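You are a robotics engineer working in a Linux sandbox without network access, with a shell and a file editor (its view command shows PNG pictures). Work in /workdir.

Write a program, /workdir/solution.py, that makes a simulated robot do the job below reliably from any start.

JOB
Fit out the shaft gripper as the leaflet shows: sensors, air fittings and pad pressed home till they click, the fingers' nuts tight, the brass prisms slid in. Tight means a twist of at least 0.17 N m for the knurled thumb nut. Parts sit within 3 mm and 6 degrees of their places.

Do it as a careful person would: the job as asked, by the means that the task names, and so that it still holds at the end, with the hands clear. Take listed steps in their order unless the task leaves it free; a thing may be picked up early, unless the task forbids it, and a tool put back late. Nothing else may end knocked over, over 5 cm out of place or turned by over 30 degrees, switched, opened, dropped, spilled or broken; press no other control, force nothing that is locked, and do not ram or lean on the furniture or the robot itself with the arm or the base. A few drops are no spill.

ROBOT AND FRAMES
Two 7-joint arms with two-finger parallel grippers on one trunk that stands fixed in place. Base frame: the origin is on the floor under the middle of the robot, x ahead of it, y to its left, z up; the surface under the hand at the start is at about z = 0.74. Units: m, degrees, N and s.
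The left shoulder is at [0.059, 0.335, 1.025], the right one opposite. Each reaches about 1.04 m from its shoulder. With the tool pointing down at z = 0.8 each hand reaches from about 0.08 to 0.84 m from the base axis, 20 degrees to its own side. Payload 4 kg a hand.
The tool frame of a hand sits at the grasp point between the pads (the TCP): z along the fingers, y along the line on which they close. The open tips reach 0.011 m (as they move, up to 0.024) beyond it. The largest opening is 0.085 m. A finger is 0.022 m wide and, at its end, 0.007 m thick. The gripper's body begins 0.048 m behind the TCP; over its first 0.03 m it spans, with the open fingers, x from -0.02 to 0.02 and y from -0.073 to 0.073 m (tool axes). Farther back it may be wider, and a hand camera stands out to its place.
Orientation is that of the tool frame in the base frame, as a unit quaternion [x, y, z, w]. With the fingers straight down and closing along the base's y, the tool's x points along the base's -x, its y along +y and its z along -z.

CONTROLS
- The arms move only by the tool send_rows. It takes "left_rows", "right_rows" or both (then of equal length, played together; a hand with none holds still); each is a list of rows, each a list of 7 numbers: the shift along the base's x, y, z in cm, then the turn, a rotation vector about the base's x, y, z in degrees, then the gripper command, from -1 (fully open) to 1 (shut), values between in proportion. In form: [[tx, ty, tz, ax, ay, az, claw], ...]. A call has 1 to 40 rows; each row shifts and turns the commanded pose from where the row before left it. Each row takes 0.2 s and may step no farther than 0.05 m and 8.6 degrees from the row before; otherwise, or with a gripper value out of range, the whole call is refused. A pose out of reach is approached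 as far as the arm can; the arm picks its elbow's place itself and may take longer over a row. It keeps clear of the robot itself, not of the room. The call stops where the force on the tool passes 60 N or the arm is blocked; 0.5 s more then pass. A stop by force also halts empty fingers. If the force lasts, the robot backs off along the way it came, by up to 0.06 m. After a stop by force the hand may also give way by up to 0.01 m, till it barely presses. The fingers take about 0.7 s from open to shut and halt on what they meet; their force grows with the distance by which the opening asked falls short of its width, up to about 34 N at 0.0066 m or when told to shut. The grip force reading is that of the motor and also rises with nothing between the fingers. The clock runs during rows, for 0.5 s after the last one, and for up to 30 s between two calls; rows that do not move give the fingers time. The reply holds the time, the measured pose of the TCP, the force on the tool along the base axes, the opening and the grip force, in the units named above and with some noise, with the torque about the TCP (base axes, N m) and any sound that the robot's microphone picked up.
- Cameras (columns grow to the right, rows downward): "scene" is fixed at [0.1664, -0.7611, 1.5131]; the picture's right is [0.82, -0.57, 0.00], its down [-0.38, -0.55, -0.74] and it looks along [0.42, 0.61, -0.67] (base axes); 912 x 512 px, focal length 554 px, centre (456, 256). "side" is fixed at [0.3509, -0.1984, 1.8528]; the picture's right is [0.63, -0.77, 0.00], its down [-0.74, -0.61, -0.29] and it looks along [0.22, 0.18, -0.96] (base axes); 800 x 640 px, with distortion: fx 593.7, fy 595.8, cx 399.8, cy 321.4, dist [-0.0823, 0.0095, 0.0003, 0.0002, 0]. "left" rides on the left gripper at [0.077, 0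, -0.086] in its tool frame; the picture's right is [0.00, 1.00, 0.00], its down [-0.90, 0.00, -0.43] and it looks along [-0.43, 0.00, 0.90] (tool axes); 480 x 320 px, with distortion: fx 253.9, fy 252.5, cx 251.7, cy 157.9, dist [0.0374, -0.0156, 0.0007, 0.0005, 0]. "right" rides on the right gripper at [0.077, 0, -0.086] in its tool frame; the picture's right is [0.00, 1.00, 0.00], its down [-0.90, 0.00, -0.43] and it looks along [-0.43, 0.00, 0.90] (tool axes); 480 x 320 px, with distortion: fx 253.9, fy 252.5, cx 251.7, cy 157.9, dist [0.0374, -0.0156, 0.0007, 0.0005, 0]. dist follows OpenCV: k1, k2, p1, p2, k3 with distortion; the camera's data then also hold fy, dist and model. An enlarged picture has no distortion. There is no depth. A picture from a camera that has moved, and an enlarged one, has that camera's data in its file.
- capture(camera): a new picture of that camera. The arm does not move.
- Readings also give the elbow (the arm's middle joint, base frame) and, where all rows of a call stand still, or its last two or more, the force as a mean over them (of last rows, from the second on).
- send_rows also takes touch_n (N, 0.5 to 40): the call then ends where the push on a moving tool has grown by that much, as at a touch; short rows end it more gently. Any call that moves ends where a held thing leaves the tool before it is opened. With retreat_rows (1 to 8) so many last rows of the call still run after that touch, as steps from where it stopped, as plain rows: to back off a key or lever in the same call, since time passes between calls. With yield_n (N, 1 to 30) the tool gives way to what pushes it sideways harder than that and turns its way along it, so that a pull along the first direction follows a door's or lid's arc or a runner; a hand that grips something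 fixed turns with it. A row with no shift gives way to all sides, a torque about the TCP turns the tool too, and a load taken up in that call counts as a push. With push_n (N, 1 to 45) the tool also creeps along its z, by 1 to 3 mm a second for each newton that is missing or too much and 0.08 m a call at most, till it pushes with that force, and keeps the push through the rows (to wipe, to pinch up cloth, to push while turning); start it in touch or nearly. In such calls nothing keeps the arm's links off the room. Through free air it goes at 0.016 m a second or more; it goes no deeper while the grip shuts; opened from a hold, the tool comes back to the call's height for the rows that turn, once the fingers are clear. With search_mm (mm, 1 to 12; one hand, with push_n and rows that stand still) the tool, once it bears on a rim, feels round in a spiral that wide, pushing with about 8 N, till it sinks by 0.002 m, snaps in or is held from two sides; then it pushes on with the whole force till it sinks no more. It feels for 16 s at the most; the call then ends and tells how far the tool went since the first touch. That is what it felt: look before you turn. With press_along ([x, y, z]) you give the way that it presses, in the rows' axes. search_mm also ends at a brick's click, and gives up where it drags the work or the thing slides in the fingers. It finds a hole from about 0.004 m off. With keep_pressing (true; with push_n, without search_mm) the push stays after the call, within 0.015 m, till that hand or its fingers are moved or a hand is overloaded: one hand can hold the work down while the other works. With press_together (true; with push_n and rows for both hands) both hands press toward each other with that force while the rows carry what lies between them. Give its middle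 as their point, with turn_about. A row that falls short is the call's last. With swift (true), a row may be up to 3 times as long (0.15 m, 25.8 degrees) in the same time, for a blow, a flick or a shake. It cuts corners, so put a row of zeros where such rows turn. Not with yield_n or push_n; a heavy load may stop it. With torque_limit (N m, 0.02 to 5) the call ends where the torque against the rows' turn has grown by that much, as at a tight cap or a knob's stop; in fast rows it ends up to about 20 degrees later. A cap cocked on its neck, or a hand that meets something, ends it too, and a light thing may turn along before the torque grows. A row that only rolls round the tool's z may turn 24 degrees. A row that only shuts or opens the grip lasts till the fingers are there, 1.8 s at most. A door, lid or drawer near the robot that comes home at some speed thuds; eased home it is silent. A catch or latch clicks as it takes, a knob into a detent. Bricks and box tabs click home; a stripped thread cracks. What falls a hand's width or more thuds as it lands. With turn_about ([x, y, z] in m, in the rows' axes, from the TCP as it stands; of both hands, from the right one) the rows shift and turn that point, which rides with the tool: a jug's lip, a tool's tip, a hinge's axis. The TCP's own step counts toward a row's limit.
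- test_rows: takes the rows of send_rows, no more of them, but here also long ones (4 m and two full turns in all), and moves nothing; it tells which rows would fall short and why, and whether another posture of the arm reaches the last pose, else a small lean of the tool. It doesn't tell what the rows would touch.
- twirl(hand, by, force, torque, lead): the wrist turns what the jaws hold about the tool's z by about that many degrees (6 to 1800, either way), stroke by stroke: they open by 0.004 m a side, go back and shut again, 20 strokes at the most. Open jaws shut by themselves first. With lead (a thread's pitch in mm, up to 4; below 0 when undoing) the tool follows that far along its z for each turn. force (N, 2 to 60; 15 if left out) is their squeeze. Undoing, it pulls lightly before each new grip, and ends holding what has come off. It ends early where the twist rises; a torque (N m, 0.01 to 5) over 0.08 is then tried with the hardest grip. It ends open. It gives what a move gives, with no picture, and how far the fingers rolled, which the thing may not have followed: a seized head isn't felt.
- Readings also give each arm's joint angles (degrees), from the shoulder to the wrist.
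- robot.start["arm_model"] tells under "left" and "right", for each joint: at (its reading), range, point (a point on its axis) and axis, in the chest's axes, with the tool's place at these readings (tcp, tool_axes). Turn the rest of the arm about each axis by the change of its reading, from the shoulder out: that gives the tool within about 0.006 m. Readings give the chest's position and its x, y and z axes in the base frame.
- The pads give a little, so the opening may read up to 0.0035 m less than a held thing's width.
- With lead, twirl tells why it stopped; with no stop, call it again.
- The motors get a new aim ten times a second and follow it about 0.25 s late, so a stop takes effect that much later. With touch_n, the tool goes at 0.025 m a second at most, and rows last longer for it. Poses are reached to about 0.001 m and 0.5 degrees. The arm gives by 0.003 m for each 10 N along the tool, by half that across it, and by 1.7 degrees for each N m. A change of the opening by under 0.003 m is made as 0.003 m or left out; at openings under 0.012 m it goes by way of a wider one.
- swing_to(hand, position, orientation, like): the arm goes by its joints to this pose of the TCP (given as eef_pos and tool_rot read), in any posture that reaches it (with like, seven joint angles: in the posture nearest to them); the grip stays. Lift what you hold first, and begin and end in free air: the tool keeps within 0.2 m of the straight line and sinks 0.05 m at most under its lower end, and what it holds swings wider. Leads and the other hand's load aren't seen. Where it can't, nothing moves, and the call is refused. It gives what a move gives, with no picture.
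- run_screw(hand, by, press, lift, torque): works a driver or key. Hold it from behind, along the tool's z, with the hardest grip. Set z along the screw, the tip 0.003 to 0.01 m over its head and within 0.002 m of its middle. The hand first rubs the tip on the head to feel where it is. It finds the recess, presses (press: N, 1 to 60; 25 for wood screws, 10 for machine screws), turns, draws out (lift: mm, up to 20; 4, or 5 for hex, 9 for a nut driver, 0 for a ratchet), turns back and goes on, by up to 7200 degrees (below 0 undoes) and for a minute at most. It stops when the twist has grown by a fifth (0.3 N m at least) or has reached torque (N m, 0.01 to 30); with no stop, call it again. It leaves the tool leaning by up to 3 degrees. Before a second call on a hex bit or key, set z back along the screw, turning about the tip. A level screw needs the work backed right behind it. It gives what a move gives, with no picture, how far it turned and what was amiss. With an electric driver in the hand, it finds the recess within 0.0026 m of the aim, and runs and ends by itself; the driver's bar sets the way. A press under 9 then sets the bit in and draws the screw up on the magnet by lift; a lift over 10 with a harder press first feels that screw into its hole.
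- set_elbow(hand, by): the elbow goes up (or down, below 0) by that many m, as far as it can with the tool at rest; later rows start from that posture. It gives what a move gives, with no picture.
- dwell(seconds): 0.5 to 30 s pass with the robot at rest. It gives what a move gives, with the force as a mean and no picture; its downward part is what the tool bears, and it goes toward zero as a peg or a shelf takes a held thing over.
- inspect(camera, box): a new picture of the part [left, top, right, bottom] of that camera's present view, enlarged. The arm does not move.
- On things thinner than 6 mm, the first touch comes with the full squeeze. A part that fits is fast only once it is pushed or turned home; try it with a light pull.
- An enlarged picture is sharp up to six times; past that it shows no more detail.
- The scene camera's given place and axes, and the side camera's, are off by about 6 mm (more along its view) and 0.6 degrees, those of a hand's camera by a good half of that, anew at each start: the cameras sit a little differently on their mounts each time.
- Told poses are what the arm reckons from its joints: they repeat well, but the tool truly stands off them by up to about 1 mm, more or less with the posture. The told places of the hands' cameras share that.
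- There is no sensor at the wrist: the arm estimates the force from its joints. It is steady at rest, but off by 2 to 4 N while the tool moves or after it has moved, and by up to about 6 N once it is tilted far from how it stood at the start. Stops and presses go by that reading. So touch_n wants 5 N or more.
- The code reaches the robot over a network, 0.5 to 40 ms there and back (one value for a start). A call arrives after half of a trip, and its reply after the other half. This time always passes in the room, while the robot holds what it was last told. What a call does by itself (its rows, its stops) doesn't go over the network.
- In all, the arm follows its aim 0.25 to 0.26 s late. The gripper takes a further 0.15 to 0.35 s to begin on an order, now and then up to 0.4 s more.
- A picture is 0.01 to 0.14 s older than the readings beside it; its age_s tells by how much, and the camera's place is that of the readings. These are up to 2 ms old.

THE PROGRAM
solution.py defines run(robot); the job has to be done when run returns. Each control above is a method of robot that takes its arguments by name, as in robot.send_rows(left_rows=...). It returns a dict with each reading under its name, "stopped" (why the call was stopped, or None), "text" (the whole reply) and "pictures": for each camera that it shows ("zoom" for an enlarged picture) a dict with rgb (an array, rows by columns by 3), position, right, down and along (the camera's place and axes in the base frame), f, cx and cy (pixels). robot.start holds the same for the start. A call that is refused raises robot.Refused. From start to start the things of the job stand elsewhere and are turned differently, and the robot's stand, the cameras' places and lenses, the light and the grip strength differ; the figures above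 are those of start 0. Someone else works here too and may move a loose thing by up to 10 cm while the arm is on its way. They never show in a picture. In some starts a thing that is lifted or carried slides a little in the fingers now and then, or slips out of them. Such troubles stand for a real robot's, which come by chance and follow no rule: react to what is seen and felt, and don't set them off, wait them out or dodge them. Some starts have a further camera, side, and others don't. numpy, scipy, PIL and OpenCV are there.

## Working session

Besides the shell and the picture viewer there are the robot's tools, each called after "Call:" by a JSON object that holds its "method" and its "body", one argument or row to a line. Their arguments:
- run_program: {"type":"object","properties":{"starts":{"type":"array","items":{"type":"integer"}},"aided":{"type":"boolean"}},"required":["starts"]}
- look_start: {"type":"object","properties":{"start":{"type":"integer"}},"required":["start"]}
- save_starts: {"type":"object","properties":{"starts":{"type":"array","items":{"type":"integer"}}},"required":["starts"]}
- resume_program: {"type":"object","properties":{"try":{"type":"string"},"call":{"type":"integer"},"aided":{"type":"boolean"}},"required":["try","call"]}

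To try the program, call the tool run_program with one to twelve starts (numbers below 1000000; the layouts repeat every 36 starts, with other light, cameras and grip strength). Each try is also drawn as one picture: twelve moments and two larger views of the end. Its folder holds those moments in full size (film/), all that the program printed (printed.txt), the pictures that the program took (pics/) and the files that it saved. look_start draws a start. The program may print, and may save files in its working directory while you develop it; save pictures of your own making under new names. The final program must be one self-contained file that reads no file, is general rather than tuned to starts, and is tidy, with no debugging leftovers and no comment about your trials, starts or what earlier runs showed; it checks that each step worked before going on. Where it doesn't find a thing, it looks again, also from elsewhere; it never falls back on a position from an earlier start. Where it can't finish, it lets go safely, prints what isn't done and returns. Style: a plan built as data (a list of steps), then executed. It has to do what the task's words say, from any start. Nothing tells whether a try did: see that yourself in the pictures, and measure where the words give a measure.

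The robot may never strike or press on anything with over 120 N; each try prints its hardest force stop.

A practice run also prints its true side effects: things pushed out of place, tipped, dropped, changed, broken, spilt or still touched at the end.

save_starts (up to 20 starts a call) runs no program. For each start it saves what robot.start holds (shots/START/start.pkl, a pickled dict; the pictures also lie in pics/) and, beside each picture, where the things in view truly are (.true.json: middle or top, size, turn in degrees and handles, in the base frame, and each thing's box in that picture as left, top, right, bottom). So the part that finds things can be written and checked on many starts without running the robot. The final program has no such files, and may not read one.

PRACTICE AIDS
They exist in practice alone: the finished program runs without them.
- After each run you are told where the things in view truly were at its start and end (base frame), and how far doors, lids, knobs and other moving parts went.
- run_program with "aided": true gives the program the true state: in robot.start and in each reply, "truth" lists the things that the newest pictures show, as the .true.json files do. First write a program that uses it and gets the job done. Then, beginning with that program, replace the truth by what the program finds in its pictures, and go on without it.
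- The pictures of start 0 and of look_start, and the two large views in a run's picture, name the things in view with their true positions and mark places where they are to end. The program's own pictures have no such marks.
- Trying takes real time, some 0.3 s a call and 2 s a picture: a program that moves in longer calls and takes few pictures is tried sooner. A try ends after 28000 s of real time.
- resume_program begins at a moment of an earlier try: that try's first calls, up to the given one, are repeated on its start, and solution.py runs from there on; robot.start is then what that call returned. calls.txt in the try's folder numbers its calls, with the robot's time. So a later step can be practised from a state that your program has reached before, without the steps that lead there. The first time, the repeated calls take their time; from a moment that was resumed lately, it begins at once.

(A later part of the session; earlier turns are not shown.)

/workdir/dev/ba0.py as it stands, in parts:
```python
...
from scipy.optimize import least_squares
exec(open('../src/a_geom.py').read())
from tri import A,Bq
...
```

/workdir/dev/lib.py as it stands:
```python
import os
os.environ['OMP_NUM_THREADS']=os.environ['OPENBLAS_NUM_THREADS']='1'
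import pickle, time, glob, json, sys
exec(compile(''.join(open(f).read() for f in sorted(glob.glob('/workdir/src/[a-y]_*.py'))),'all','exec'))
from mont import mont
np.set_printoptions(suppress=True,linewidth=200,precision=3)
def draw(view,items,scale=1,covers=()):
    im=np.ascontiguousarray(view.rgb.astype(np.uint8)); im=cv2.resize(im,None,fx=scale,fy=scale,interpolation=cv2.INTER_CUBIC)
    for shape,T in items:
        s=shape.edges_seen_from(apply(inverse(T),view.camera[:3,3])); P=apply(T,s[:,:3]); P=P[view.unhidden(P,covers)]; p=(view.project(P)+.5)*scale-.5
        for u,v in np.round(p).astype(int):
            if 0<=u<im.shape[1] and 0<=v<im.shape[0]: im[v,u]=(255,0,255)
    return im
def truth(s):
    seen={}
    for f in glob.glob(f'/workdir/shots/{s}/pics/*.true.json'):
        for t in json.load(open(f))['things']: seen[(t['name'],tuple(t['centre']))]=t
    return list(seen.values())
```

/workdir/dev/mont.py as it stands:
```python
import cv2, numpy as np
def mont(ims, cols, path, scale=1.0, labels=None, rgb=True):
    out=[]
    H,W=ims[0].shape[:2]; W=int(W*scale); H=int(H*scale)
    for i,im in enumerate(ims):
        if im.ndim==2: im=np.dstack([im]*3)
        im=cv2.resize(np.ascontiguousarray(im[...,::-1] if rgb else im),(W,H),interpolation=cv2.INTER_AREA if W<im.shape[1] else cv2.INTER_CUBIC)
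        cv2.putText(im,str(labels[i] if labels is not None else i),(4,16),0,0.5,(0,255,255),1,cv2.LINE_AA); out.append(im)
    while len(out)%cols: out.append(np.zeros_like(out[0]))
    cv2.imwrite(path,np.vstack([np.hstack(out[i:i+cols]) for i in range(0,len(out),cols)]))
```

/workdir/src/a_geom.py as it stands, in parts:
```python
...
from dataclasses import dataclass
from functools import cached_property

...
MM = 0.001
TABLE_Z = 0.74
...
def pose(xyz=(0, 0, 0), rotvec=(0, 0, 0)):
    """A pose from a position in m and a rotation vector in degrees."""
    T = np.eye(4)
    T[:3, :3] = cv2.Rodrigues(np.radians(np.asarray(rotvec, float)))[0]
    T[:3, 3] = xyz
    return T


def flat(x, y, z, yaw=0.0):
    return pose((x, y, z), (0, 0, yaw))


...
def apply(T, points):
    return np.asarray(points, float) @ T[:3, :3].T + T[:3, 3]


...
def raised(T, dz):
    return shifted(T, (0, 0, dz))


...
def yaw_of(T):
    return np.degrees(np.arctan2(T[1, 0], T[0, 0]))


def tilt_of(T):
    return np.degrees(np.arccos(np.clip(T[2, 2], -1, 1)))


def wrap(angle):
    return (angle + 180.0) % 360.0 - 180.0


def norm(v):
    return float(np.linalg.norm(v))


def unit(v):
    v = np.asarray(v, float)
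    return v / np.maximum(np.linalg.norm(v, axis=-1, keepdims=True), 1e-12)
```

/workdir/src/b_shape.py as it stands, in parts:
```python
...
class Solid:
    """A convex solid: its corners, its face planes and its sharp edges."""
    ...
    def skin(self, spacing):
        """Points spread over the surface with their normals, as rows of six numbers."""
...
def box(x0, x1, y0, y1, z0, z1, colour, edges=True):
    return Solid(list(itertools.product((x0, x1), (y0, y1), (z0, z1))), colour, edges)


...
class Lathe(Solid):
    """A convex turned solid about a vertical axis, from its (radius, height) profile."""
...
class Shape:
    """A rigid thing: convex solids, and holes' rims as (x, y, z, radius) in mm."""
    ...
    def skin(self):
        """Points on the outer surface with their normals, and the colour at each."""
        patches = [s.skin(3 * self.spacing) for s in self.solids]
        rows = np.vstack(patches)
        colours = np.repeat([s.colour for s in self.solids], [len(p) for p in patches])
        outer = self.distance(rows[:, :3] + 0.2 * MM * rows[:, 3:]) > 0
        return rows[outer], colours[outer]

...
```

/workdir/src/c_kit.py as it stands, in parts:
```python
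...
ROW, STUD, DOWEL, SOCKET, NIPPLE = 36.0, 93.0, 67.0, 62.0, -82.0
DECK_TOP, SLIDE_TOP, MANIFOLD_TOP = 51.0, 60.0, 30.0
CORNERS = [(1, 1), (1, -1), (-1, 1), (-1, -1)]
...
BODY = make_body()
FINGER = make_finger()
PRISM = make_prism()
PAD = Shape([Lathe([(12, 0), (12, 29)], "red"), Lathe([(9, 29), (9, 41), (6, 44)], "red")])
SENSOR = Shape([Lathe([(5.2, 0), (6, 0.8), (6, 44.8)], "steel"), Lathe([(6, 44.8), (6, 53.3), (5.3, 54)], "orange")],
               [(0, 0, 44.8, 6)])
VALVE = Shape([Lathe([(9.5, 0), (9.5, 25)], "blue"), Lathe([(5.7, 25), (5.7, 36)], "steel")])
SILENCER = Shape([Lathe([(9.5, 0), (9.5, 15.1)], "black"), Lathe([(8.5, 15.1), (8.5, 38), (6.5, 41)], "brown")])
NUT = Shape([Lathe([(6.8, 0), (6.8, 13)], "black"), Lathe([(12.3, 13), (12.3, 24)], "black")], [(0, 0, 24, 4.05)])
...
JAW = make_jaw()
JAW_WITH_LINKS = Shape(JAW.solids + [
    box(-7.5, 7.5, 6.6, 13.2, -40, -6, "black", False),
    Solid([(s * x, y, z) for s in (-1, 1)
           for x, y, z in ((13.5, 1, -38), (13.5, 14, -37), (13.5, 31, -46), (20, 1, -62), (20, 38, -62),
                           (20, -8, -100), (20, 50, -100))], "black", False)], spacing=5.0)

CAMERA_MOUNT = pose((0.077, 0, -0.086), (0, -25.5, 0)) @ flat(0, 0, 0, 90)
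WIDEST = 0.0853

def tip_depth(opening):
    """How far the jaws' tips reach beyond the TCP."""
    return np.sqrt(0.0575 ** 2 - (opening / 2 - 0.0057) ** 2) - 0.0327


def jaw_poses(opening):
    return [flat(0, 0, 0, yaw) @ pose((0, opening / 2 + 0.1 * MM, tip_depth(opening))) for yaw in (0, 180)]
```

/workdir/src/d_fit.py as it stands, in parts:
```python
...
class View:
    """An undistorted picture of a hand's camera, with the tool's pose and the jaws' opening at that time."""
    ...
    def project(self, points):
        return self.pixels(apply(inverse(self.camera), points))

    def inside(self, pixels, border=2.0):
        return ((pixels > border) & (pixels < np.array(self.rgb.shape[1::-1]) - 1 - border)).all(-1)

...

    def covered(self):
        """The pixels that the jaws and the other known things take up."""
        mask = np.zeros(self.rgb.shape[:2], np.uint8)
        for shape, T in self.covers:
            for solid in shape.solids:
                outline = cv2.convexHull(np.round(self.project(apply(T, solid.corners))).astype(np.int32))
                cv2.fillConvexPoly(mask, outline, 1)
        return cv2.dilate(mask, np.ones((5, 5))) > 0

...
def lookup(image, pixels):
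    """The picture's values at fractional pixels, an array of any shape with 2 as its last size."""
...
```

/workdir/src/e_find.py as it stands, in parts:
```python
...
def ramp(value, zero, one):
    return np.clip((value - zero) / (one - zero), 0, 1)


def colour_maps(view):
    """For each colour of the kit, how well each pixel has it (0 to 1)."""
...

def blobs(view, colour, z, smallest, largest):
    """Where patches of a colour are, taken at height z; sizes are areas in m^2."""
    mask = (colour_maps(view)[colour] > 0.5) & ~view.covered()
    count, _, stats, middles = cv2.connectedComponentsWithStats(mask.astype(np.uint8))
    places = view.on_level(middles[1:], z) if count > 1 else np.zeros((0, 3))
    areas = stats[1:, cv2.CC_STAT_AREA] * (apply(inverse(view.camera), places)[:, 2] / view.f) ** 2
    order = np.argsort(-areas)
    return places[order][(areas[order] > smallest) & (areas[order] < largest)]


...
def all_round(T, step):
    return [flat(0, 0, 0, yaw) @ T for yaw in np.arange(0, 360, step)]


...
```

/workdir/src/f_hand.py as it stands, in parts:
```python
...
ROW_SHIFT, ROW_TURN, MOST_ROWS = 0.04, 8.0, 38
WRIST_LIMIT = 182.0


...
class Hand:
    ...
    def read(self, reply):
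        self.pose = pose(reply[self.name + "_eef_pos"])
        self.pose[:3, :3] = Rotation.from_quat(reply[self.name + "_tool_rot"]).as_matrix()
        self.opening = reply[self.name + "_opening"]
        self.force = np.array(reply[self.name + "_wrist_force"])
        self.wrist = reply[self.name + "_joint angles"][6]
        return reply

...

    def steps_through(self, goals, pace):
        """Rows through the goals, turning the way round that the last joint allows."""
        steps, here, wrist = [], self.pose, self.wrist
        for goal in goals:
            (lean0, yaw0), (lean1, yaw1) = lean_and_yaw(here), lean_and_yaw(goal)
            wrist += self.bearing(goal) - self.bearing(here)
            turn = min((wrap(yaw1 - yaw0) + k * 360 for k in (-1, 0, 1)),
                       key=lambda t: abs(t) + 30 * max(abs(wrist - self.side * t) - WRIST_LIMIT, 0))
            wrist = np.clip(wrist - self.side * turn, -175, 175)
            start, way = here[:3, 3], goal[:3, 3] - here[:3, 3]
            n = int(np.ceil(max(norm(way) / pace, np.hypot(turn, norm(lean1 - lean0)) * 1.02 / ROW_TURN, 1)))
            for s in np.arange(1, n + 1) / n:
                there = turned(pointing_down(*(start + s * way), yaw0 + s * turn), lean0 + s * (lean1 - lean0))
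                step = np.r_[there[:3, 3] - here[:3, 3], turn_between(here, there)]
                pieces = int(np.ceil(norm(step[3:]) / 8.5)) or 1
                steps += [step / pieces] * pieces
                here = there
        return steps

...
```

View /workdir/start0/pics/000_scene.png

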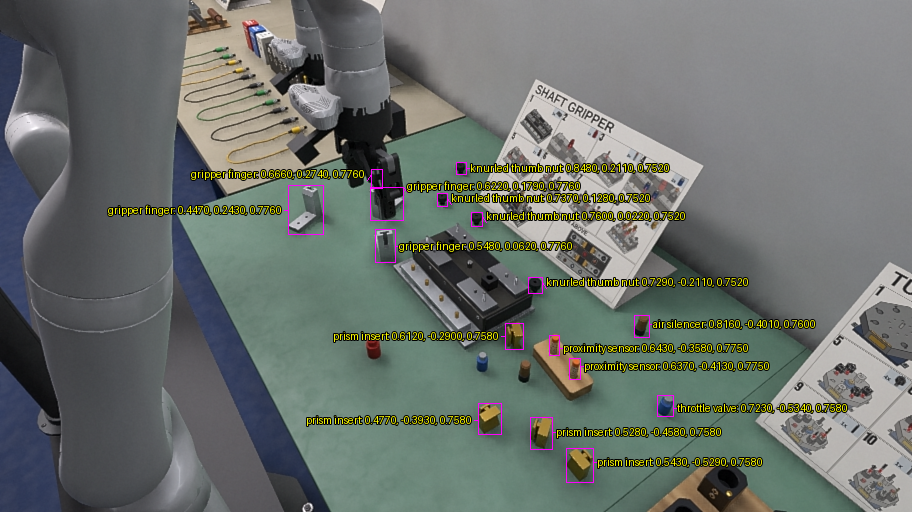

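View /workdir/start0/pics/000_side.png

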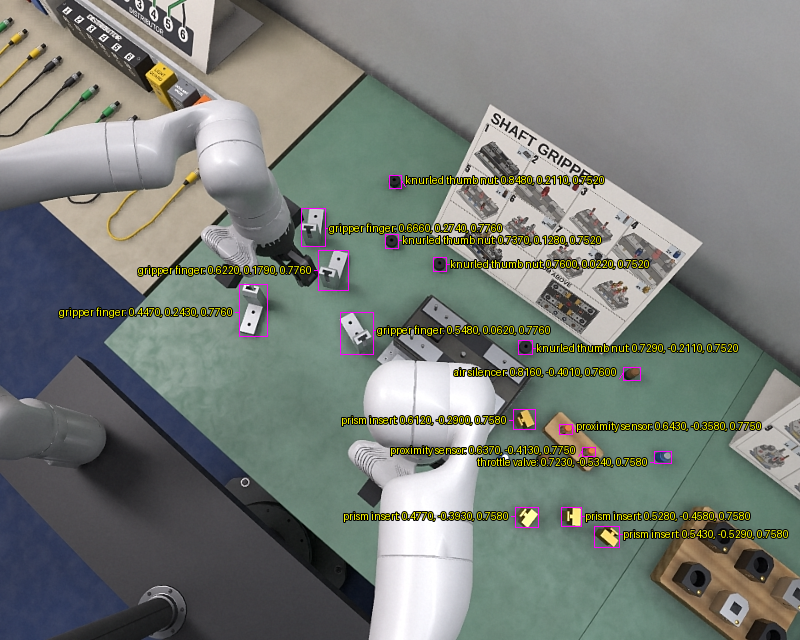

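```bash
cd /workdir/dev && python -c "
from lib import *
d=pickle.load(open('../shots/0/start.pkl','rb'))
for k,v in d.items():
    if k not in('pictures','text'): print(k,v)
B=pickle.load(open('bodies.pkl','rb'))
for s in range(36):
    d=pickle.load(open(f'../shots/{s}/start.pkl','rb'))
    print(s,B[s][:2,3],round(yaw_of(B[s]),1),d['chest position'],d['chest axes'][0], 'side' in d['pictures'])
"; ls ../v | head -100; ls ../runs/003_start0 ../runs/007_start0
```

```text
stopped None
time_s 0.0
left_eef_pos [0.5168, 0.1674, 0.998]
left_tool_rot [-0.001, 1.0, 0.0, 0.0]
left_wrist_force [0.0, 0.0, 0.0]
left_ft_torque [0.0, 0.0, 0.0]
left_opening 0.0853
left_gripper_force 0.0
left_joint angles [-6.0, 32.5, -43.2, 80.3, 22.3, 75.9, 141.9]
left_elbow [0.2802, 0.3609, 1.382]
right_eef_pos [0.4267, -0.171, 1.0675]
right_tool_rot [0.0, 1.0, 0.0, 0.0]
right_wrist_force [0.0, 0.0, 0.0]
right_ft_torque [0.0, 0.0, 0.0]
right_opening 0.0853
right_gripper_force 0.2
right_joint angles [-10.3, 17.6, -45.6, 87.2, 12.6, 80.5, 144.0]
right_elbow [0.1801, -0.3589, 1.4271]
chest position [0.0001, 0.0002, 1.0248]
chest axes [[1.0, 0.0004, 0.0], [-0.0004, 1.0, 0.0], [0.0, 0.0, 1.0]]
arm_model {'left': {'at': [-6.02, 32.52, -43.22, 80.3, 22.29, 75.88, 141.87], 'range': [[-175.0, 175.0], [-126.0, 126.0], [-175.0, 175.0], [2.0, 145.0], [-175.0, 175.0], [-117.0, 117.0], [-175.0, 175.0]], 'point': [[0.06, 0.33, -0.1284], [0.0594, 0.3353, 0.0], [0.1712, 0.3535, 0.1774], [0.2805, 0.3604, 0.3571], [0.4364, 0.2307, 0.3086], [0.5172, 0.1672, 0.2828], [0.517, 0.167, 0.1153]], 'axis': [[0.0, 0.0, -1.0], [-0.1048, 0.9945, 0.0], [0.5346, 0.0564, 0.8432], [0.4978, 0.7853, -0.3681], [0.7632, -0.5983, -0.2441], [0.6169, 0.7871, -0.0003], [-0.0003, -0.0001, -1.0]], 'slides': [False, False, False, False, False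, False, False], 'tcp': [0.517, 0.167, -0.0267], 'tool_axes': [[-1.0, -0.0007, 0.0003], [-0.0007, 1.0, -0.0001], [-0.0003, -0.0001, -1.0]]}, 'right': {'at': [-10.34, 17.58, -45.63, 87.17, 12.62, 80.54, 143.98], 'range': [[-175.0, 175.0], [-126.0, 126.0], [-175.0, 175.0], [2.0, 145.0], [-175.0, 175.0], [-117.0, 117.0], [-175.0, 175.0]], 'point': [[0.06, -0.33, -0.1284], [0.059, -0.3353, 0.0], [0.1204, -0.353, 0.2006], [0.1795, -0.3592, 0.4025], [0.3423, -0.2331, 0.3697], [0.4267, -0.1715, 0.3523], [0.4266, -0.1712, 0.1849]], 'axis': [[0.0, 0.0, 1.0], [0.1795, 0.9838, 0.0], [-0.2972, 0.0542, -0.9533], [-0.5449, 0.8102, 0.216], [-0.7978, -0.5803, 0.1639], [-0.5882, 0.8087, 0.0005], [-0.0001, -0.0007, 1.0]], 'slides': [False, False, False, False, False, False, False], 'tcp': [0.4266, -0.1711, 0.0428], 'tool_axes': [[-1.0, 0.0, -0.0001], [0.0, 1.0, 0.0007], [0.0001, 0.0007, -1.0]]}}
0 [ 0.633 -0.125] 0.2 [0.0001, 0.0002, 1.0248] [1.0, 0.0004, 0.0] True
1 [0.634 0.12 ] -0.0 [0.0, 0.0001, 1.025] [1.0, 0.0, 0.0] True
2 [0.63  0.069] -0.5 [0.0, 0.0001, 1.0248] [1.0, 0.0004, 0.0] True
3 [0.729 0.12 ] 0.4 [0.0002, 0.0002, 1.0248] [1.0, 0.0004, 0.0] True
4 [0.628 0.118] -0.4 [-0.0, -0.0, 1.0249] [1.0, 0.0, 0.0] True
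5 [0.629 0.071] -0.3 [0.0001, 0.0001, 1.0246] [1.0, 0.0, 0.0] True
6 [ 0.629 -0.13 ] 0.5 [-0.0, -0.0001, 1.0249] [1.0, 0.0004, 0.0] True
7 [0.681 0.014] 0.1 [-0.0, -0.0001, 1.0248] [1.0, 0.0004, 0.0] True
8 [ 0.628 -0.03 ] 0.5 [-0.0001, -0.0001, 1.0249] [1.0, 0.0004, 0.0] True
9 [ 0.629 -0.031] -0.2 [0.0001, -0.0001, 1.0248] [1.0, 0.0004, 0.0] True
10 [ 0.632 -0.024] 0.3 [-0.0, -0.0001, 1.0248] [1.0, 0.0, 0.0] True
11 [0.631 0.073] 0.4 [-0.0001, -0.0003, 1.0249] [1.0, 0.0, 0.0] True
12 [0.633 0.071] -0.2 [0.0001, 0.0, 1.025] [1.0, 0.0, 0.0] True
13 [0.674 0.025] 0.0 [-0.0001, -0.0, 1.0249] [1.0, 0.0, 0.0] True
14 [ 0.679 -0.031] -0.6 [-0.0001, 0.0, 1.0248] [1.0, 0.0004, 0.0] True
15 [0.631 0.067] -0.1 [-0.0, 0.0001, 1.0248] [1.0, 0.0004, 0.0] True
16 [0.678 0.017] 0.6 [0.0, -0.0, 1.0247] [1.0, 0.0, 0.0] True
17 [0.628 0.02 ] -0.3 [-0.0, -0.0, 1.0249] [1.0, 0.0, 0.0] True
18 [0.633 0.074] 0.6 [-0.0, 0.0, 1.0247] [1.0, 0.0004, 0.0] True
19 [ 0.63  -0.032] 0.4 [-0.0001, -0.0001, 1.0247] [1.0, 0.0004, 0.0] True
20 [0.628 0.073] -0.2 [0.0, 0.0, 1.025] [1.0, 0.0004, 0.0] True
21 [0.63  0.065] -0.4 [-0.0, 0.0, 1.0249] [1.0, 0.0, 0.0] True
22 [ 0.631 -0.129] -0.1 [0.0002, 0.0001, 1.0248] [1.0, 0.0004, 0.0] True
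23 [0.628 0.07 ] -0.5 [0.0001, 0.0, 1.0247] [1.0, 0.0004, 0.0] True
24 [ 0.627 -0.027] 0.0 [0.0001, -0.0001, 1.0248] [1.0, 0.0004, 0.0] True
25 [0.682 0.024] -0.0 [-0.0, -0.0, 1.0248] [1.0, 0.0004, 0.0] True
26 [0.627 0.067] -0.6 [0.0, -0.0002, 1.0246] [1.0, 0.0, 0.0] True
27 [ 0.625 -0.026] 0.7 [0.0001, -0.0001, 1.0248] [1.0, 0.0004, 0.0] True
28 [ 0.634 -0.027] 0.6 [-0.0, -0.0002, 1.0249] [1.0, 0.0, 0.0] True
29 [ 0.632 -0.033] -0.3 [0.0, -0.0001, 1.0247] [1.0, 0.0004, 0.0] True
30 [0.63  0.166] -0.3 [0.0001, 0.0001, 1.0249] [1.0, 0.0, 0.0] True
31 [0.681 0.028] -0.1 [-0.0, 0.0001, 1.0248] [1.0, 0.0004, 0.0] True
32 [ 0.678 -0.081] -0.3 [0.0002, 0.0, 1.0247] [1.0, 0.0004, 0.0] True
33 [0.675 0.02 ] -0.6 [0.0001, -0.0002, 1.0248] [1.0, 0.0004, 0.0] True
34 [0.729 0.069] -0.2 [0.0001, 0.0, 1.0248] [1.0, 0.0, 0.0] True
35 [0.63  0.068] 0.5 [-0.0, -0.0001, 1.0249] [1.0, 0.0004, 0.0] True
a.png
b.png
m0.jpg
m1.jpg
m2.jpg
../runs/003_start0:
calls.txt
film
film.png
pics
printed.txt
solution.py

../runs/007_start0:
calls.txt
film
film.png
log.pkl
pics
printed.txt
solution.py
```

```bash
cd /workdir/dev && rm -f ../v/*.png && cat > t_map.py <<'E'
from lib import *
B=pickle.load(open('bodies.pkl','rb'))
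# plan view of bench from the survey of start 1, with all layouts' parts relative to the body
L=pickle.load(open(f'../runs/008_start9/log.pkl','rb')); V=[View(l[1],l[2],CAMERA_MOUNT,l[3]) for l in L[::5]]
c=.0015
xs,ys=np.arange(1.15,.15,-c),np.arange(.8,-.8,-c)
g=np.stack([*np.meshgrid(xs,ys,indexing='ij'),np.full((len(xs),len(ys)),.74)],-1)
im=np.zeros(g.shape,np.float32); best=np.full(g.shape[:2],9.)
for v in V:
    p=v.project(g); ok=v.inside(p)&(lookup(np.float32(v.covered()),p)<.1); d=np.linalg.norm(g-v.camera[:3,3],axis=-1); ok&=d<best
    im[ok]=lookup(v.rgb,p)[ok]; best[ok]=d[ok]
im=im.astype(np.uint8)
col={'finger':(255,255,255),'nut':(0,0,0),'insert':(255,255,0),'sensor':(255,120,0),'valve':(0,0,255),'silencer':(140,60,0)}
for s in range(36):
    for t in truth(s):
        k=t['name'].split()[-1]; p=np.array(t['centre'][:2])-B[s][:2,3]+B[9][:2,3]
        cv2.circle(im,(int((.8-p[1])/c),int((1.15-p[0])/c)),3,col.get(k,(255,0,255)),-1)
cv2.imwrite('../v/a.png',im[...,::-1])
E
python t_map.py
```

```text
(no output)
```

View /workdir/v/a.png

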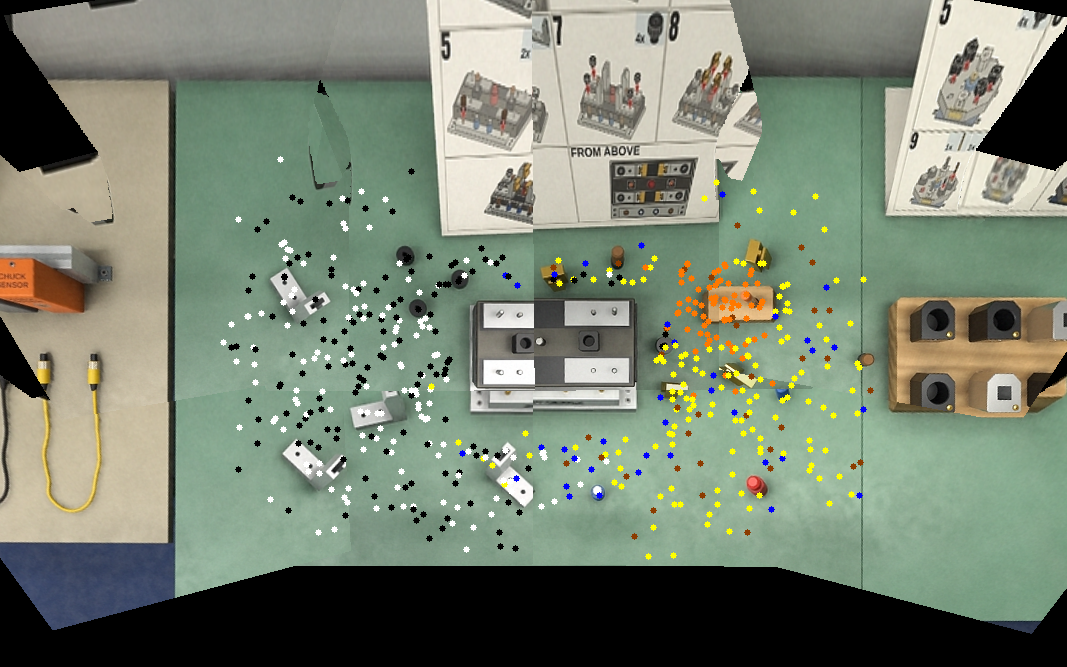

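```bash
cd /workdir && python - <<'E'
s=open('src/c_kit.py').read()
s=s.replace('''
CAMERA_MOUNT =''','''PALM = Shape([Solid([(a * x, b * y, z) for a, b in CORNERS for x, y, z in ((20, 22, -48), (30, 43, -80), (38, 43, -100))],
                    "black"),
              Lathe([(46, -260), (46, -130), (38, -100)], "black", sides=12),
              box(-56, -34, -18, 18, -121, -85, "black"), box(38, 99, -15, 15, -118, -82, "black"),
              box(38, 78, -46, 46, -170, -130, "black")], spacing=5.0)

CAMERA_MOUNT =''')
s+='''

@cache
def hand_outline(opening):
    """Points on the whole hand, in the tool's frame."""
    def outside(shape):
        return np.vstack([shape.corners, shape.samples[:, :3], shape.skin[0][:, :3]])

    jaw = np.vstack([outside(JAW)[::2], outside(JAW_WITH_LINKS)] + [s.skin(0.005)[:, :3] for s in JAW_WITH_LINKS.solids])
    jaw = jaw[jaw[:, 2] > -0.08]
    return np.vstack([outside(PALM)] + [apply(T, jaw) for T in jaw_poses(opening)])
'''
open('src/c_kit.py','w').write(s)
s=open('src/a_geom.py').read()
s=s.replace('import cached_property','import cache, cached_property')
open('src/a_geom.py','w').write(s)
E
cat > src/g_plan.py <<'E'


# ---------------------------------------------------------------- the plan

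@dataclass(frozen=True)
class Grip:
    """A way to hold a part (mm): the point between the pads, the width there and how far the tips reach past it."""
    at: tuple
    width: float
    beyond: float
    yaw: float = 0.0
    cost: float = 0.0


@dataclass(frozen=True, eq=False)
class Kind:
    name: str
    shape: Shape
    colour: str
    patch: float        # the least area of that colour that it shows, m^2
    grips: tuple
    alike: tuple        # the turns that leave it as it was
    lead_in: float      # how far above its seat it meets its pin, socket or slot, mm
    fastening: str      # "click", "screw" or "rest"

    @property
    def round(self):
        return len(self.alike) > 2


@dataclass(frozen=True, eq=False)
class Step:
    kind: Kind
    place: str
    seat: np.ndarray    # the part's pose in the body's frame


ROUND = tuple(all_round(np.eye(4), 15))
FLIPPED = pose((0, 0, 36 * MM), (180, 0, 0))

PADS = Kind("pad", PAD, "red", 1e-4, (Grip((0, 0, 20), 24, 9),), ROUND, 15, "click")
SENSORS = Kind("sensor", SENSOR, "orange", 4e-5, (Grip((0, 0, 42), 12, 10),), ROUND, 22, "click")
VALVES = Kind("throttle valve", VALVE, "blue", 6e-5, (Grip((0, 0, 17), 19, 8),), ROUND, 12, "click")
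SILENCERS = Kind("silencer", SILENCER, "brown", 1e-4, (Grip((0, 0, 29), 17, 9),), ROUND, 12, "click")
FINGERS = Kind("finger", FINGER, "metal", 2e-4, (Grip((29, 0, 56), 29.6, 12), Grip((28.8, 0, 54), 20, 10, 90)),
               (np.eye(4),), 22, "rest")
NUTS = Kind("thumb nut", NUT, "black", 2e-4, (Grip((0, 0, 20), 24.6, 4),), ROUND, 10, "screw")
PRISMS = Kind("prism", PRISM, "brass", 2.5e-4, (Grip((10.5, 0, 28), 29.6, 9),), (np.eye(4), FLIPPED), 36, "rest")


def on_body(x, y, z, yaw=0.0):
    return flat(x * MM, y * MM, z * MM, yaw)


SIDES = {"left": 1, "right": -1}
SLIDES = {f"{row} {side}": on_body(x, y * 71.0, SLIDE_TOP, -90 * y)
          for row, x in (("back", ROW), ("front", -ROW)) for side, y in SIDES.items()}

PLAN = [
    Step(PADS, "on the middle pin", on_body(0, 0, DECK_TOP)),
    *(Step(SENSORS, f"in the {side} socket", on_body(0, y * SOCKET, 52.5)) for side, y in SIDES.items()),
    *(Step(VALVES, f"on the inner {side} nipple", on_body(NIPPLE, y * 25, MANIFOLD_TOP)) for side, y in SIDES.items()),
    *(Step(SILENCERS, f"on the outer {side} nipple", on_body(NIPPLE, y * 75, MANIFOLD_TOP)) for side, y in SIDES.items()),
    *(Step(FINGERS, f"on the {name} slide", slide) for name, slide in SLIDES.items()),
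    *(Step(NUTS, f"on the {name} stud", slide @ on_body(-22, 0, 12.1)) for name, slide in SLIDES.items()),
    *(Step(PRISMS, f"in the {name} finger", slide @ on_body(41.4, 0, 36.2)) for name, slide in SLIDES.items()),
]
KINDS = list(dict.fromkeys(step.kind for step in PLAN))
E
cat > src/h_bench.py <<'E'


# ---------------------------------------------------------------- what stands on the bench, and the room round it

@dataclass(eq=False)
class Thing:
    kind: Kind
    pose: np.ndarray
    score: float = 1.0

    @property
    def middle(self):
        return apply(self.pose, self.kind.shape.middle)


MAP_FROM, MAP_SIZE, COARSE = np.array([0.1, -0.8]), (1100, 1600), 4
MARGINS = (1, 3, 6, 12)
CRAMPED = (25.0, 8.0, 2.0, 0.0)


def coarse_grid():
    cells = np.stack(np.meshgrid(*[np.arange(COARSE / 2, n, COARSE) for n in MAP_SIZE], indexing="ij"), axis=-1)
    return np.dstack([MAP_FROM + cells * MM, np.full(cells.shape[:2], TABLE_Z)])


def bare_and_foreign(views, known):
    """Which cells of the bench were seen bare, and how high whatever else stands there is taken to be."""
    grid = coarse_grid()
    bare, other = np.zeros((2, *grid.shape[:2]), bool)
    for view in views:
        pixels = view.project(grid)
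        seen = view.inside(pixels) & (lookup(np.float32(view.covered(known)), pixels) < 0.01)
        green = lookup(np.float32(colour_maps(view)["green"]), pixels) > 0.4
        bare |= seen & green
        other |= seen & ~green
    foreign = cv2.morphologyEx(np.uint8(other & ~bare), cv2.MORPH_OPEN, np.ones((3, 3)))
    inward = cv2.distanceTransform(foreign, cv2.DIST_L2, 5) * COARSE * MM
    return bare, np.minimum(0.033 + 1.8 * inward, 0.28) * foreign


class Room:
    """The heights of things over the bench, cell by cell of 1 mm, also widened by each of the MARGINS."""

    def __init__(self, foreign, things):
        heights = cv2.resize(np.float32(foreign), None, fx=COARSE, fy=COARSE, interpolation=cv2.INTER_NEAREST)
        own = np.zeros_like(heights)
        for corners in sorted((apply(T, s.corners) for shape, T in things for s in shape.solids),
                              key=lambda c: c[:, 2].max()):
            outline = cv2.convexHull(np.round((corners[:, :2] - MAP_FROM) / MM).astype(np.int32))
            cv2.fillConvexPoly(own, outline, float(corners[:, 2].max() - TABLE_Z))
        self.heights = grown = np.maximum(heights, own)
        self.widened = []
        for margin in range(1, MARGINS[-1] + 1):
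            grown = cv2.dilate(grown, cv2.getStructuringElement(cv2.MORPH_CROSS if margin % 2 else cv2.MORPH_RECT, (3, 3)))
            if margin in MARGINS:
                self.widened.append(grown + np.where(grown > 0, min(margin, 3), 1).astype(np.float32) * MM)

    @staticmethod
    def _depth(heights, points):
        cells = np.clip(np.round((points[:, :2] - MAP_FROM) / MM).astype(int), 0, np.array(MAP_SIZE) - 1)
        return float((TABLE_Z + heights[cells[:, 0], cells[:, 1]] - points[:, 2]).max())

    def blocks(self, points):
        return self._depth(self.heights, points) > 0

    def lift_needed(self, points):
        return self._depth(self.widened[-1], points)

    def cost(self, points):
        """Nothing where the points are well clear, more the tighter it is, infinite where they would touch."""
        cost = np.inf
        for heights, cramped in zip(self.widened, CRAMPED):
            if self._depth(heights, points) > 0:
                break
            cost = cramped
        return cost


# ---------------------------------------------------------------- choosing a hand and a grasp

PICK_GAP, RELEASE_GAP = 0.010, 0.006
LOOK_HEIGHT = 0.05


@dataclass
class Grasp:
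    tool: np.ndarray    # in the part's frame
    width: float
    cost: float


@cache
def grasps_of(kind):
    """Each grip of a kind, with the hand pitched to any angle about the line on which the jaws close."""
    return [Grasp(on_body(*grip.at, grip.yaw + flip) @ pose(rotvec=(0, 180 + pitch, 0))
                  @ pose((0, 0, grip.beyond * MM - tip_depth(grip.width * MM))), grip.width * MM, grip.cost)
            for grip in kind.grips for flip in (0, 180) for pitch in range(-180, 180, 5)]


@dataclass
class Transfer:
    cost: float
    hand: Hand = None
    thing: Thing = None
    grasp: Grasp = None
    start: np.ndarray = None
    goal: np.ndarray = None


def cheapest(costs, extra, limit):
    """The index with the least costs[i] + extra(i) under a limit, and that sum; extra is asked as seldom as can be."""
    best = None
    for i in np.argsort(costs):
        if costs[i] >= limit:
            break
        cost = costs[i] + extra(i)
        if cost < limit:
            best, limit = i, cost
    return best, np.inf if best is None else limit


def plan_transfer(hand, thing, goals, lead_in, room, limit=np.inf):
    """The easiest way for a hand to take a thing and put it at one of the goals."""
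    grasps = grasps_of(thing.kind)
    tools = np.array([g.tool for g in grasps])[:, None]
    starts, goals = thing.pose @ np.array(thing.kind.alike), np.array(goals)
    picks, puts = starts @ tools, goals @ tools
    pick_effort, put_effort = hand.effort(picks, LOOK_HEIGHT), 1.5 * hand.effort(puts, lead_in + 0.006)
    best = Transfer(limit)
    least = pick_effort.min(1) + put_effort.min(1) + [g.cost for g in grasps]
    for g in np.argsort(least):
        if least[g] >= best.cost:
            break
        grasp = grasps[g]

        def at_pick(i):
            eye = (raised(picks[g, i], LOOK_HEIGHT) @ CAMERA_MOUNT)[:3, 3]
            return (room.cost(apply(picks[g, i], hand_outline(grasp.width + PICK_GAP)))
                    + 12 * room.blocks(np.linspace(thing.middle, eye, 40)[3:]))

        def at_put(i):
            return room.cost(apply(puts[g, i], hand_outline(grasp.width + RELEASE_GAP)))

        j, put = cheapest(put_effort[g], at_put, best.cost - grasp.cost - pick_effort[g].min())
        i, pick = cheapest(pick_effort[g], at_pick, best.cost - grasp.cost - put if j is not None else -1)
        if i is not None:
            best = Transfer(grasp.cost + pick + put, hand, thing, grasp, starts[i], goals[j])
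    return best if best.hand else Transfer(np.inf)
E
python - <<'E'
s=open('/workdir/src/d_fit.py').read()
s=s.replace('''    def covered(self):
        """The pixels that the jaws and the other known things take up."""''','''    def covered(self, covers=()):
        """The pixels that the jaws and the given things take up."""''').replace('''        for shape, T in self.covers:
            for solid''','''        for shape, T in self.covers + list(covers):
            for solid''')
open('/workdir/src/d_fit.py','w').write(s)
s=open('/workdir/src/e_find.py').read()
s=s.replace('def blobs(view, colour, z, smallest, largest):','def blobs(view, colour, z, smallest, largest, covers=()):').replace('(colour_maps(view)[colour] > 0.5) & ~view.covered()','(colour_maps(view)[colour] > 0.5) & ~view.covered(covers)')
open('/workdir/src/e_find.py','w').write(s)
s=open('/workdir/src/f_hand.py').read()
s=s.replace('''    def steps_through(''','''    def effort(self, tools, lift):
        """How awkward each of an array of tool poses is; infinite where it, or a lift from it, is out of reach."""
        along, up = tools[..., :3, 2], np.array([0, 0, 1.0])
        to_wrist = tools[..., :3, 3] - WRIST_BACK * along - self.shoulder
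        span, way = np.linalg.norm(to_wrist, axis=-1), unit(to_wrist)
        stretch = np.maximum(span, np.linalg.norm(to_wrist + lift * up, axis=-1))
        cosine = np.clip((FOREARM ** 2 + span ** 2 - UPPER_ARM ** 2) / (2 * FOREARM * span), -1, 1)[..., None]
        forearm = cosine * way - np.sqrt(1 - cosine ** 2) * unit(up - way * way[..., 2:])
        bend = np.degrees(np.arccos(np.clip((forearm * along).sum(-1), -1, 1)))
        roll = np.degrees(np.arctan2((forearm * tools[..., :3, 1]).sum(-1), (forearm * tools[..., :3, 0]).sum(-1)))
        roll = np.abs(wrap(self.side * roll + 8))
        lean = np.degrees(np.arccos(np.clip(-along[..., 2], -1, 1)))
        cost = (0.25 * lean + 15 * ramp(stretch, LONGEST - 0.016, LONGEST) ** 2 + roll / 90 + 30 * ramp(roll, 145, 170)
                + 30 * ramp(bend, 30, 15) + 30 * ramp(bend, 104, 112))
        level = np.abs(tools[..., 2, 1]) < 0.2
        return np.where((stretch < LONGEST) & (span > 0.27) & (lean < 52) & (bend < 112) & level, cost, np.inf)

    def steps_through(''').replace('WRIST_LIMIT = 182.0','WRIST_LIMIT = 182.0\nUPPER_ARM, FOREARM, WRIST_BACK, LONGEST = 0.4208, 0.3143, 0.3095, 0.731')
open('/workdir/src/f_hand.py','w').write(s)
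E
cat > dev/t_plan.py <<'E'
from lib import *
Bs=pickle.load(open('bodies.pkl','rb'))
class R: start=pickle.load(open('../shots/0/start.pkl','rb'))
H=[Hand(R,n) for n in('left','right')]
KN={'finger':FINGERS,'nut':NUTS,'insert':PRISMS,'sensor':SENSORS,'valve':VALVES,'silencer':SILENCERS}
print(len(hand_outline(.03)))
for s in map(int,sys.argv[1:]):
    t0=time.time()
    B=flat(*Bs[s][:2,3],.74); loose=[Thing(KN[t['name'].split()[-1]],flat(*t['centre'][:2],.748 if 'sensor' in t['name'] else .74,t['yaw'])) for t in truth(s)]
    g=coarse_grid()-B[:3,3]; f=np.uint8(((g[...,0]>.17)&(abs(g[...,1]+.04)<.21))|(g[...,0]>.39)|((g[...,1]<-.51)&(abs(g[...,0])<.1)))
    foreign=np.minimum(.033+1.8*cv2.distanceTransform(f,cv2.DIST_L2,5)*.004,.28)*f
    fixed=[(BODY,B)]; out=[]
    for st in PLAN:
        best=Transfer(np.inf); goals=[B@st.seat@a for a in st.kind.alike]
        for th in [t for t in loose if t.kind is st.kind]:
            room=Room(foreign,fixed+[(t.kind.shape,t.pose) for t in loose if t is not th])
            for h in H:
                p=plan_transfer(h,th,goals,st.kind.lead_in*MM,room,best.cost)
                if p.hand: best=p
        room=Room(foreign,fixed)
        easy=min((plan_transfer(h,Thing(st.kind,flat(.42,0,.74,y)),goals,st.kind.lead_in*MM,room) for h in H for y in(0,90,180,270)),key=lambda p:p.cost)
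        d=lambda p:f'{p.hand.name[0]}{p.cost:.0f}/{180-tilt_of(p.grasp.tool):.0f}' if p.hand else '--'
        out.append(st.kind.name.split()[-1][:3]+':'+d(best)+(f'[{d(easy)}]' if best.cost>easy.cost+12 or not easy.hand else ''))
        c=[t for t in loose if t.kind is st.kind]
        if c: loose.remove(best.thing or c[0])
        fixed.append((st.kind.shape,B@st.seat))
    print(s,round(time.time()-t0),' '.join(out))
E
cd dev && python t_plan.py 1 5 0 7 3 34 32
```

```text
2437
1 3 pad:--[l0/0] sen:l6/10 sen:r0/0 val:l0/0 val:--[l0/0] sil:l0/0 sil:--[r0/0] fin:l0/0 fin:l1/0 fin:l1/0 fin:l1/0 nut:l0/0 nut:l0/0 nut:l0/0 nut:l0/0 pri:l2/0 pri:l2/0 pri:r8/10 pri:r4/5
5 3 pad:--[r0/0] sen:r6/10 sen:r0/0 val:r0/0 val:--[r0/0] sil:l0/0 sil:--[l0/0] fin:l1/0 fin:l1/0 fin:l1/0 fin:r5/5 nut:l0/0 nut:r0/0 nut:l0/0 nut:l0/0 pri:l3/0 pri:l8/10 pri:r1/0 pri:r2/0
0 3 pad:--[r0/0] sen:r0/0 sen:r0/0 val:r0/0 val:--[r0/0] sil:r39/20[l0/0] sil:--[r0/0] fin:r1/0 fin:r5/5 fin:l1/0 fin:r9/10 nut:l3/5 nut:r9/15 nut:l12/15 nut:--[r0/0] pri:r1/0 pri:r2/0 pri:r2/0 pri:r3/0
7 3 pad:--[l0/0] sen:r6/10 sen:r5/5 val:r1/0 val:--[l0/0] sil:r0/0 sil:--[l0/0] fin:l5/5 fin:r8/10 fin:l2/0 fin:--[r1/0] nut:l0/0 nut:r10/15 nut:l0/0 nut:l5/5 pri:r19/25 pri:r15/20 pri:--[l1/0] pri:--[r1/0]
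3 2 pad:--[l0/0] sen:l13/20[l0/0] sen:r10/15 val:l0/0 val:--[l0/0] sil:l6/10 sil:--[r0/0] fin:l7/10 fin:l14/10 fin:l13/20[l1/0] fin:--[l1/0] nut:l3/5 nut:l9/15 nut:l0/0 nut:l22/30[l3/5] pri:l28/35 pri:l28/40 pri:r24/35[l2/0] pri:r21/30[l1/0]
34 3 pad:--[l3/5] sen:r15/20[l2/0] sen:r6/10 val:l0/0 val:--[r0/0] sil:r6/10 sil:--[l0/0] fin:l7/10 fin:l10/15 fin:l1/0 fin:l4/5 nut:l3/5 nut:r9/15 nut:l0/0 nut:l6/10 pri:l40/30 pri:l30/45 pri:r18/25[l1/0] pri:r14/20
32 3 pad:--[r0/0] sen:r1/0 sen:--[r0/0] val:--[l0/0] val:--[r0/0] sil:--[l0/0] sil:--[r0/0] fin:r4/5 fin:r5/5 fin:l1/0 fin:l10/10 nut:l4/5 nut:r0/0 nut:l0/0 nut:l9/15 pri:r9/10 pri:r4/5 pri:r2/0 pri:r1/0
```

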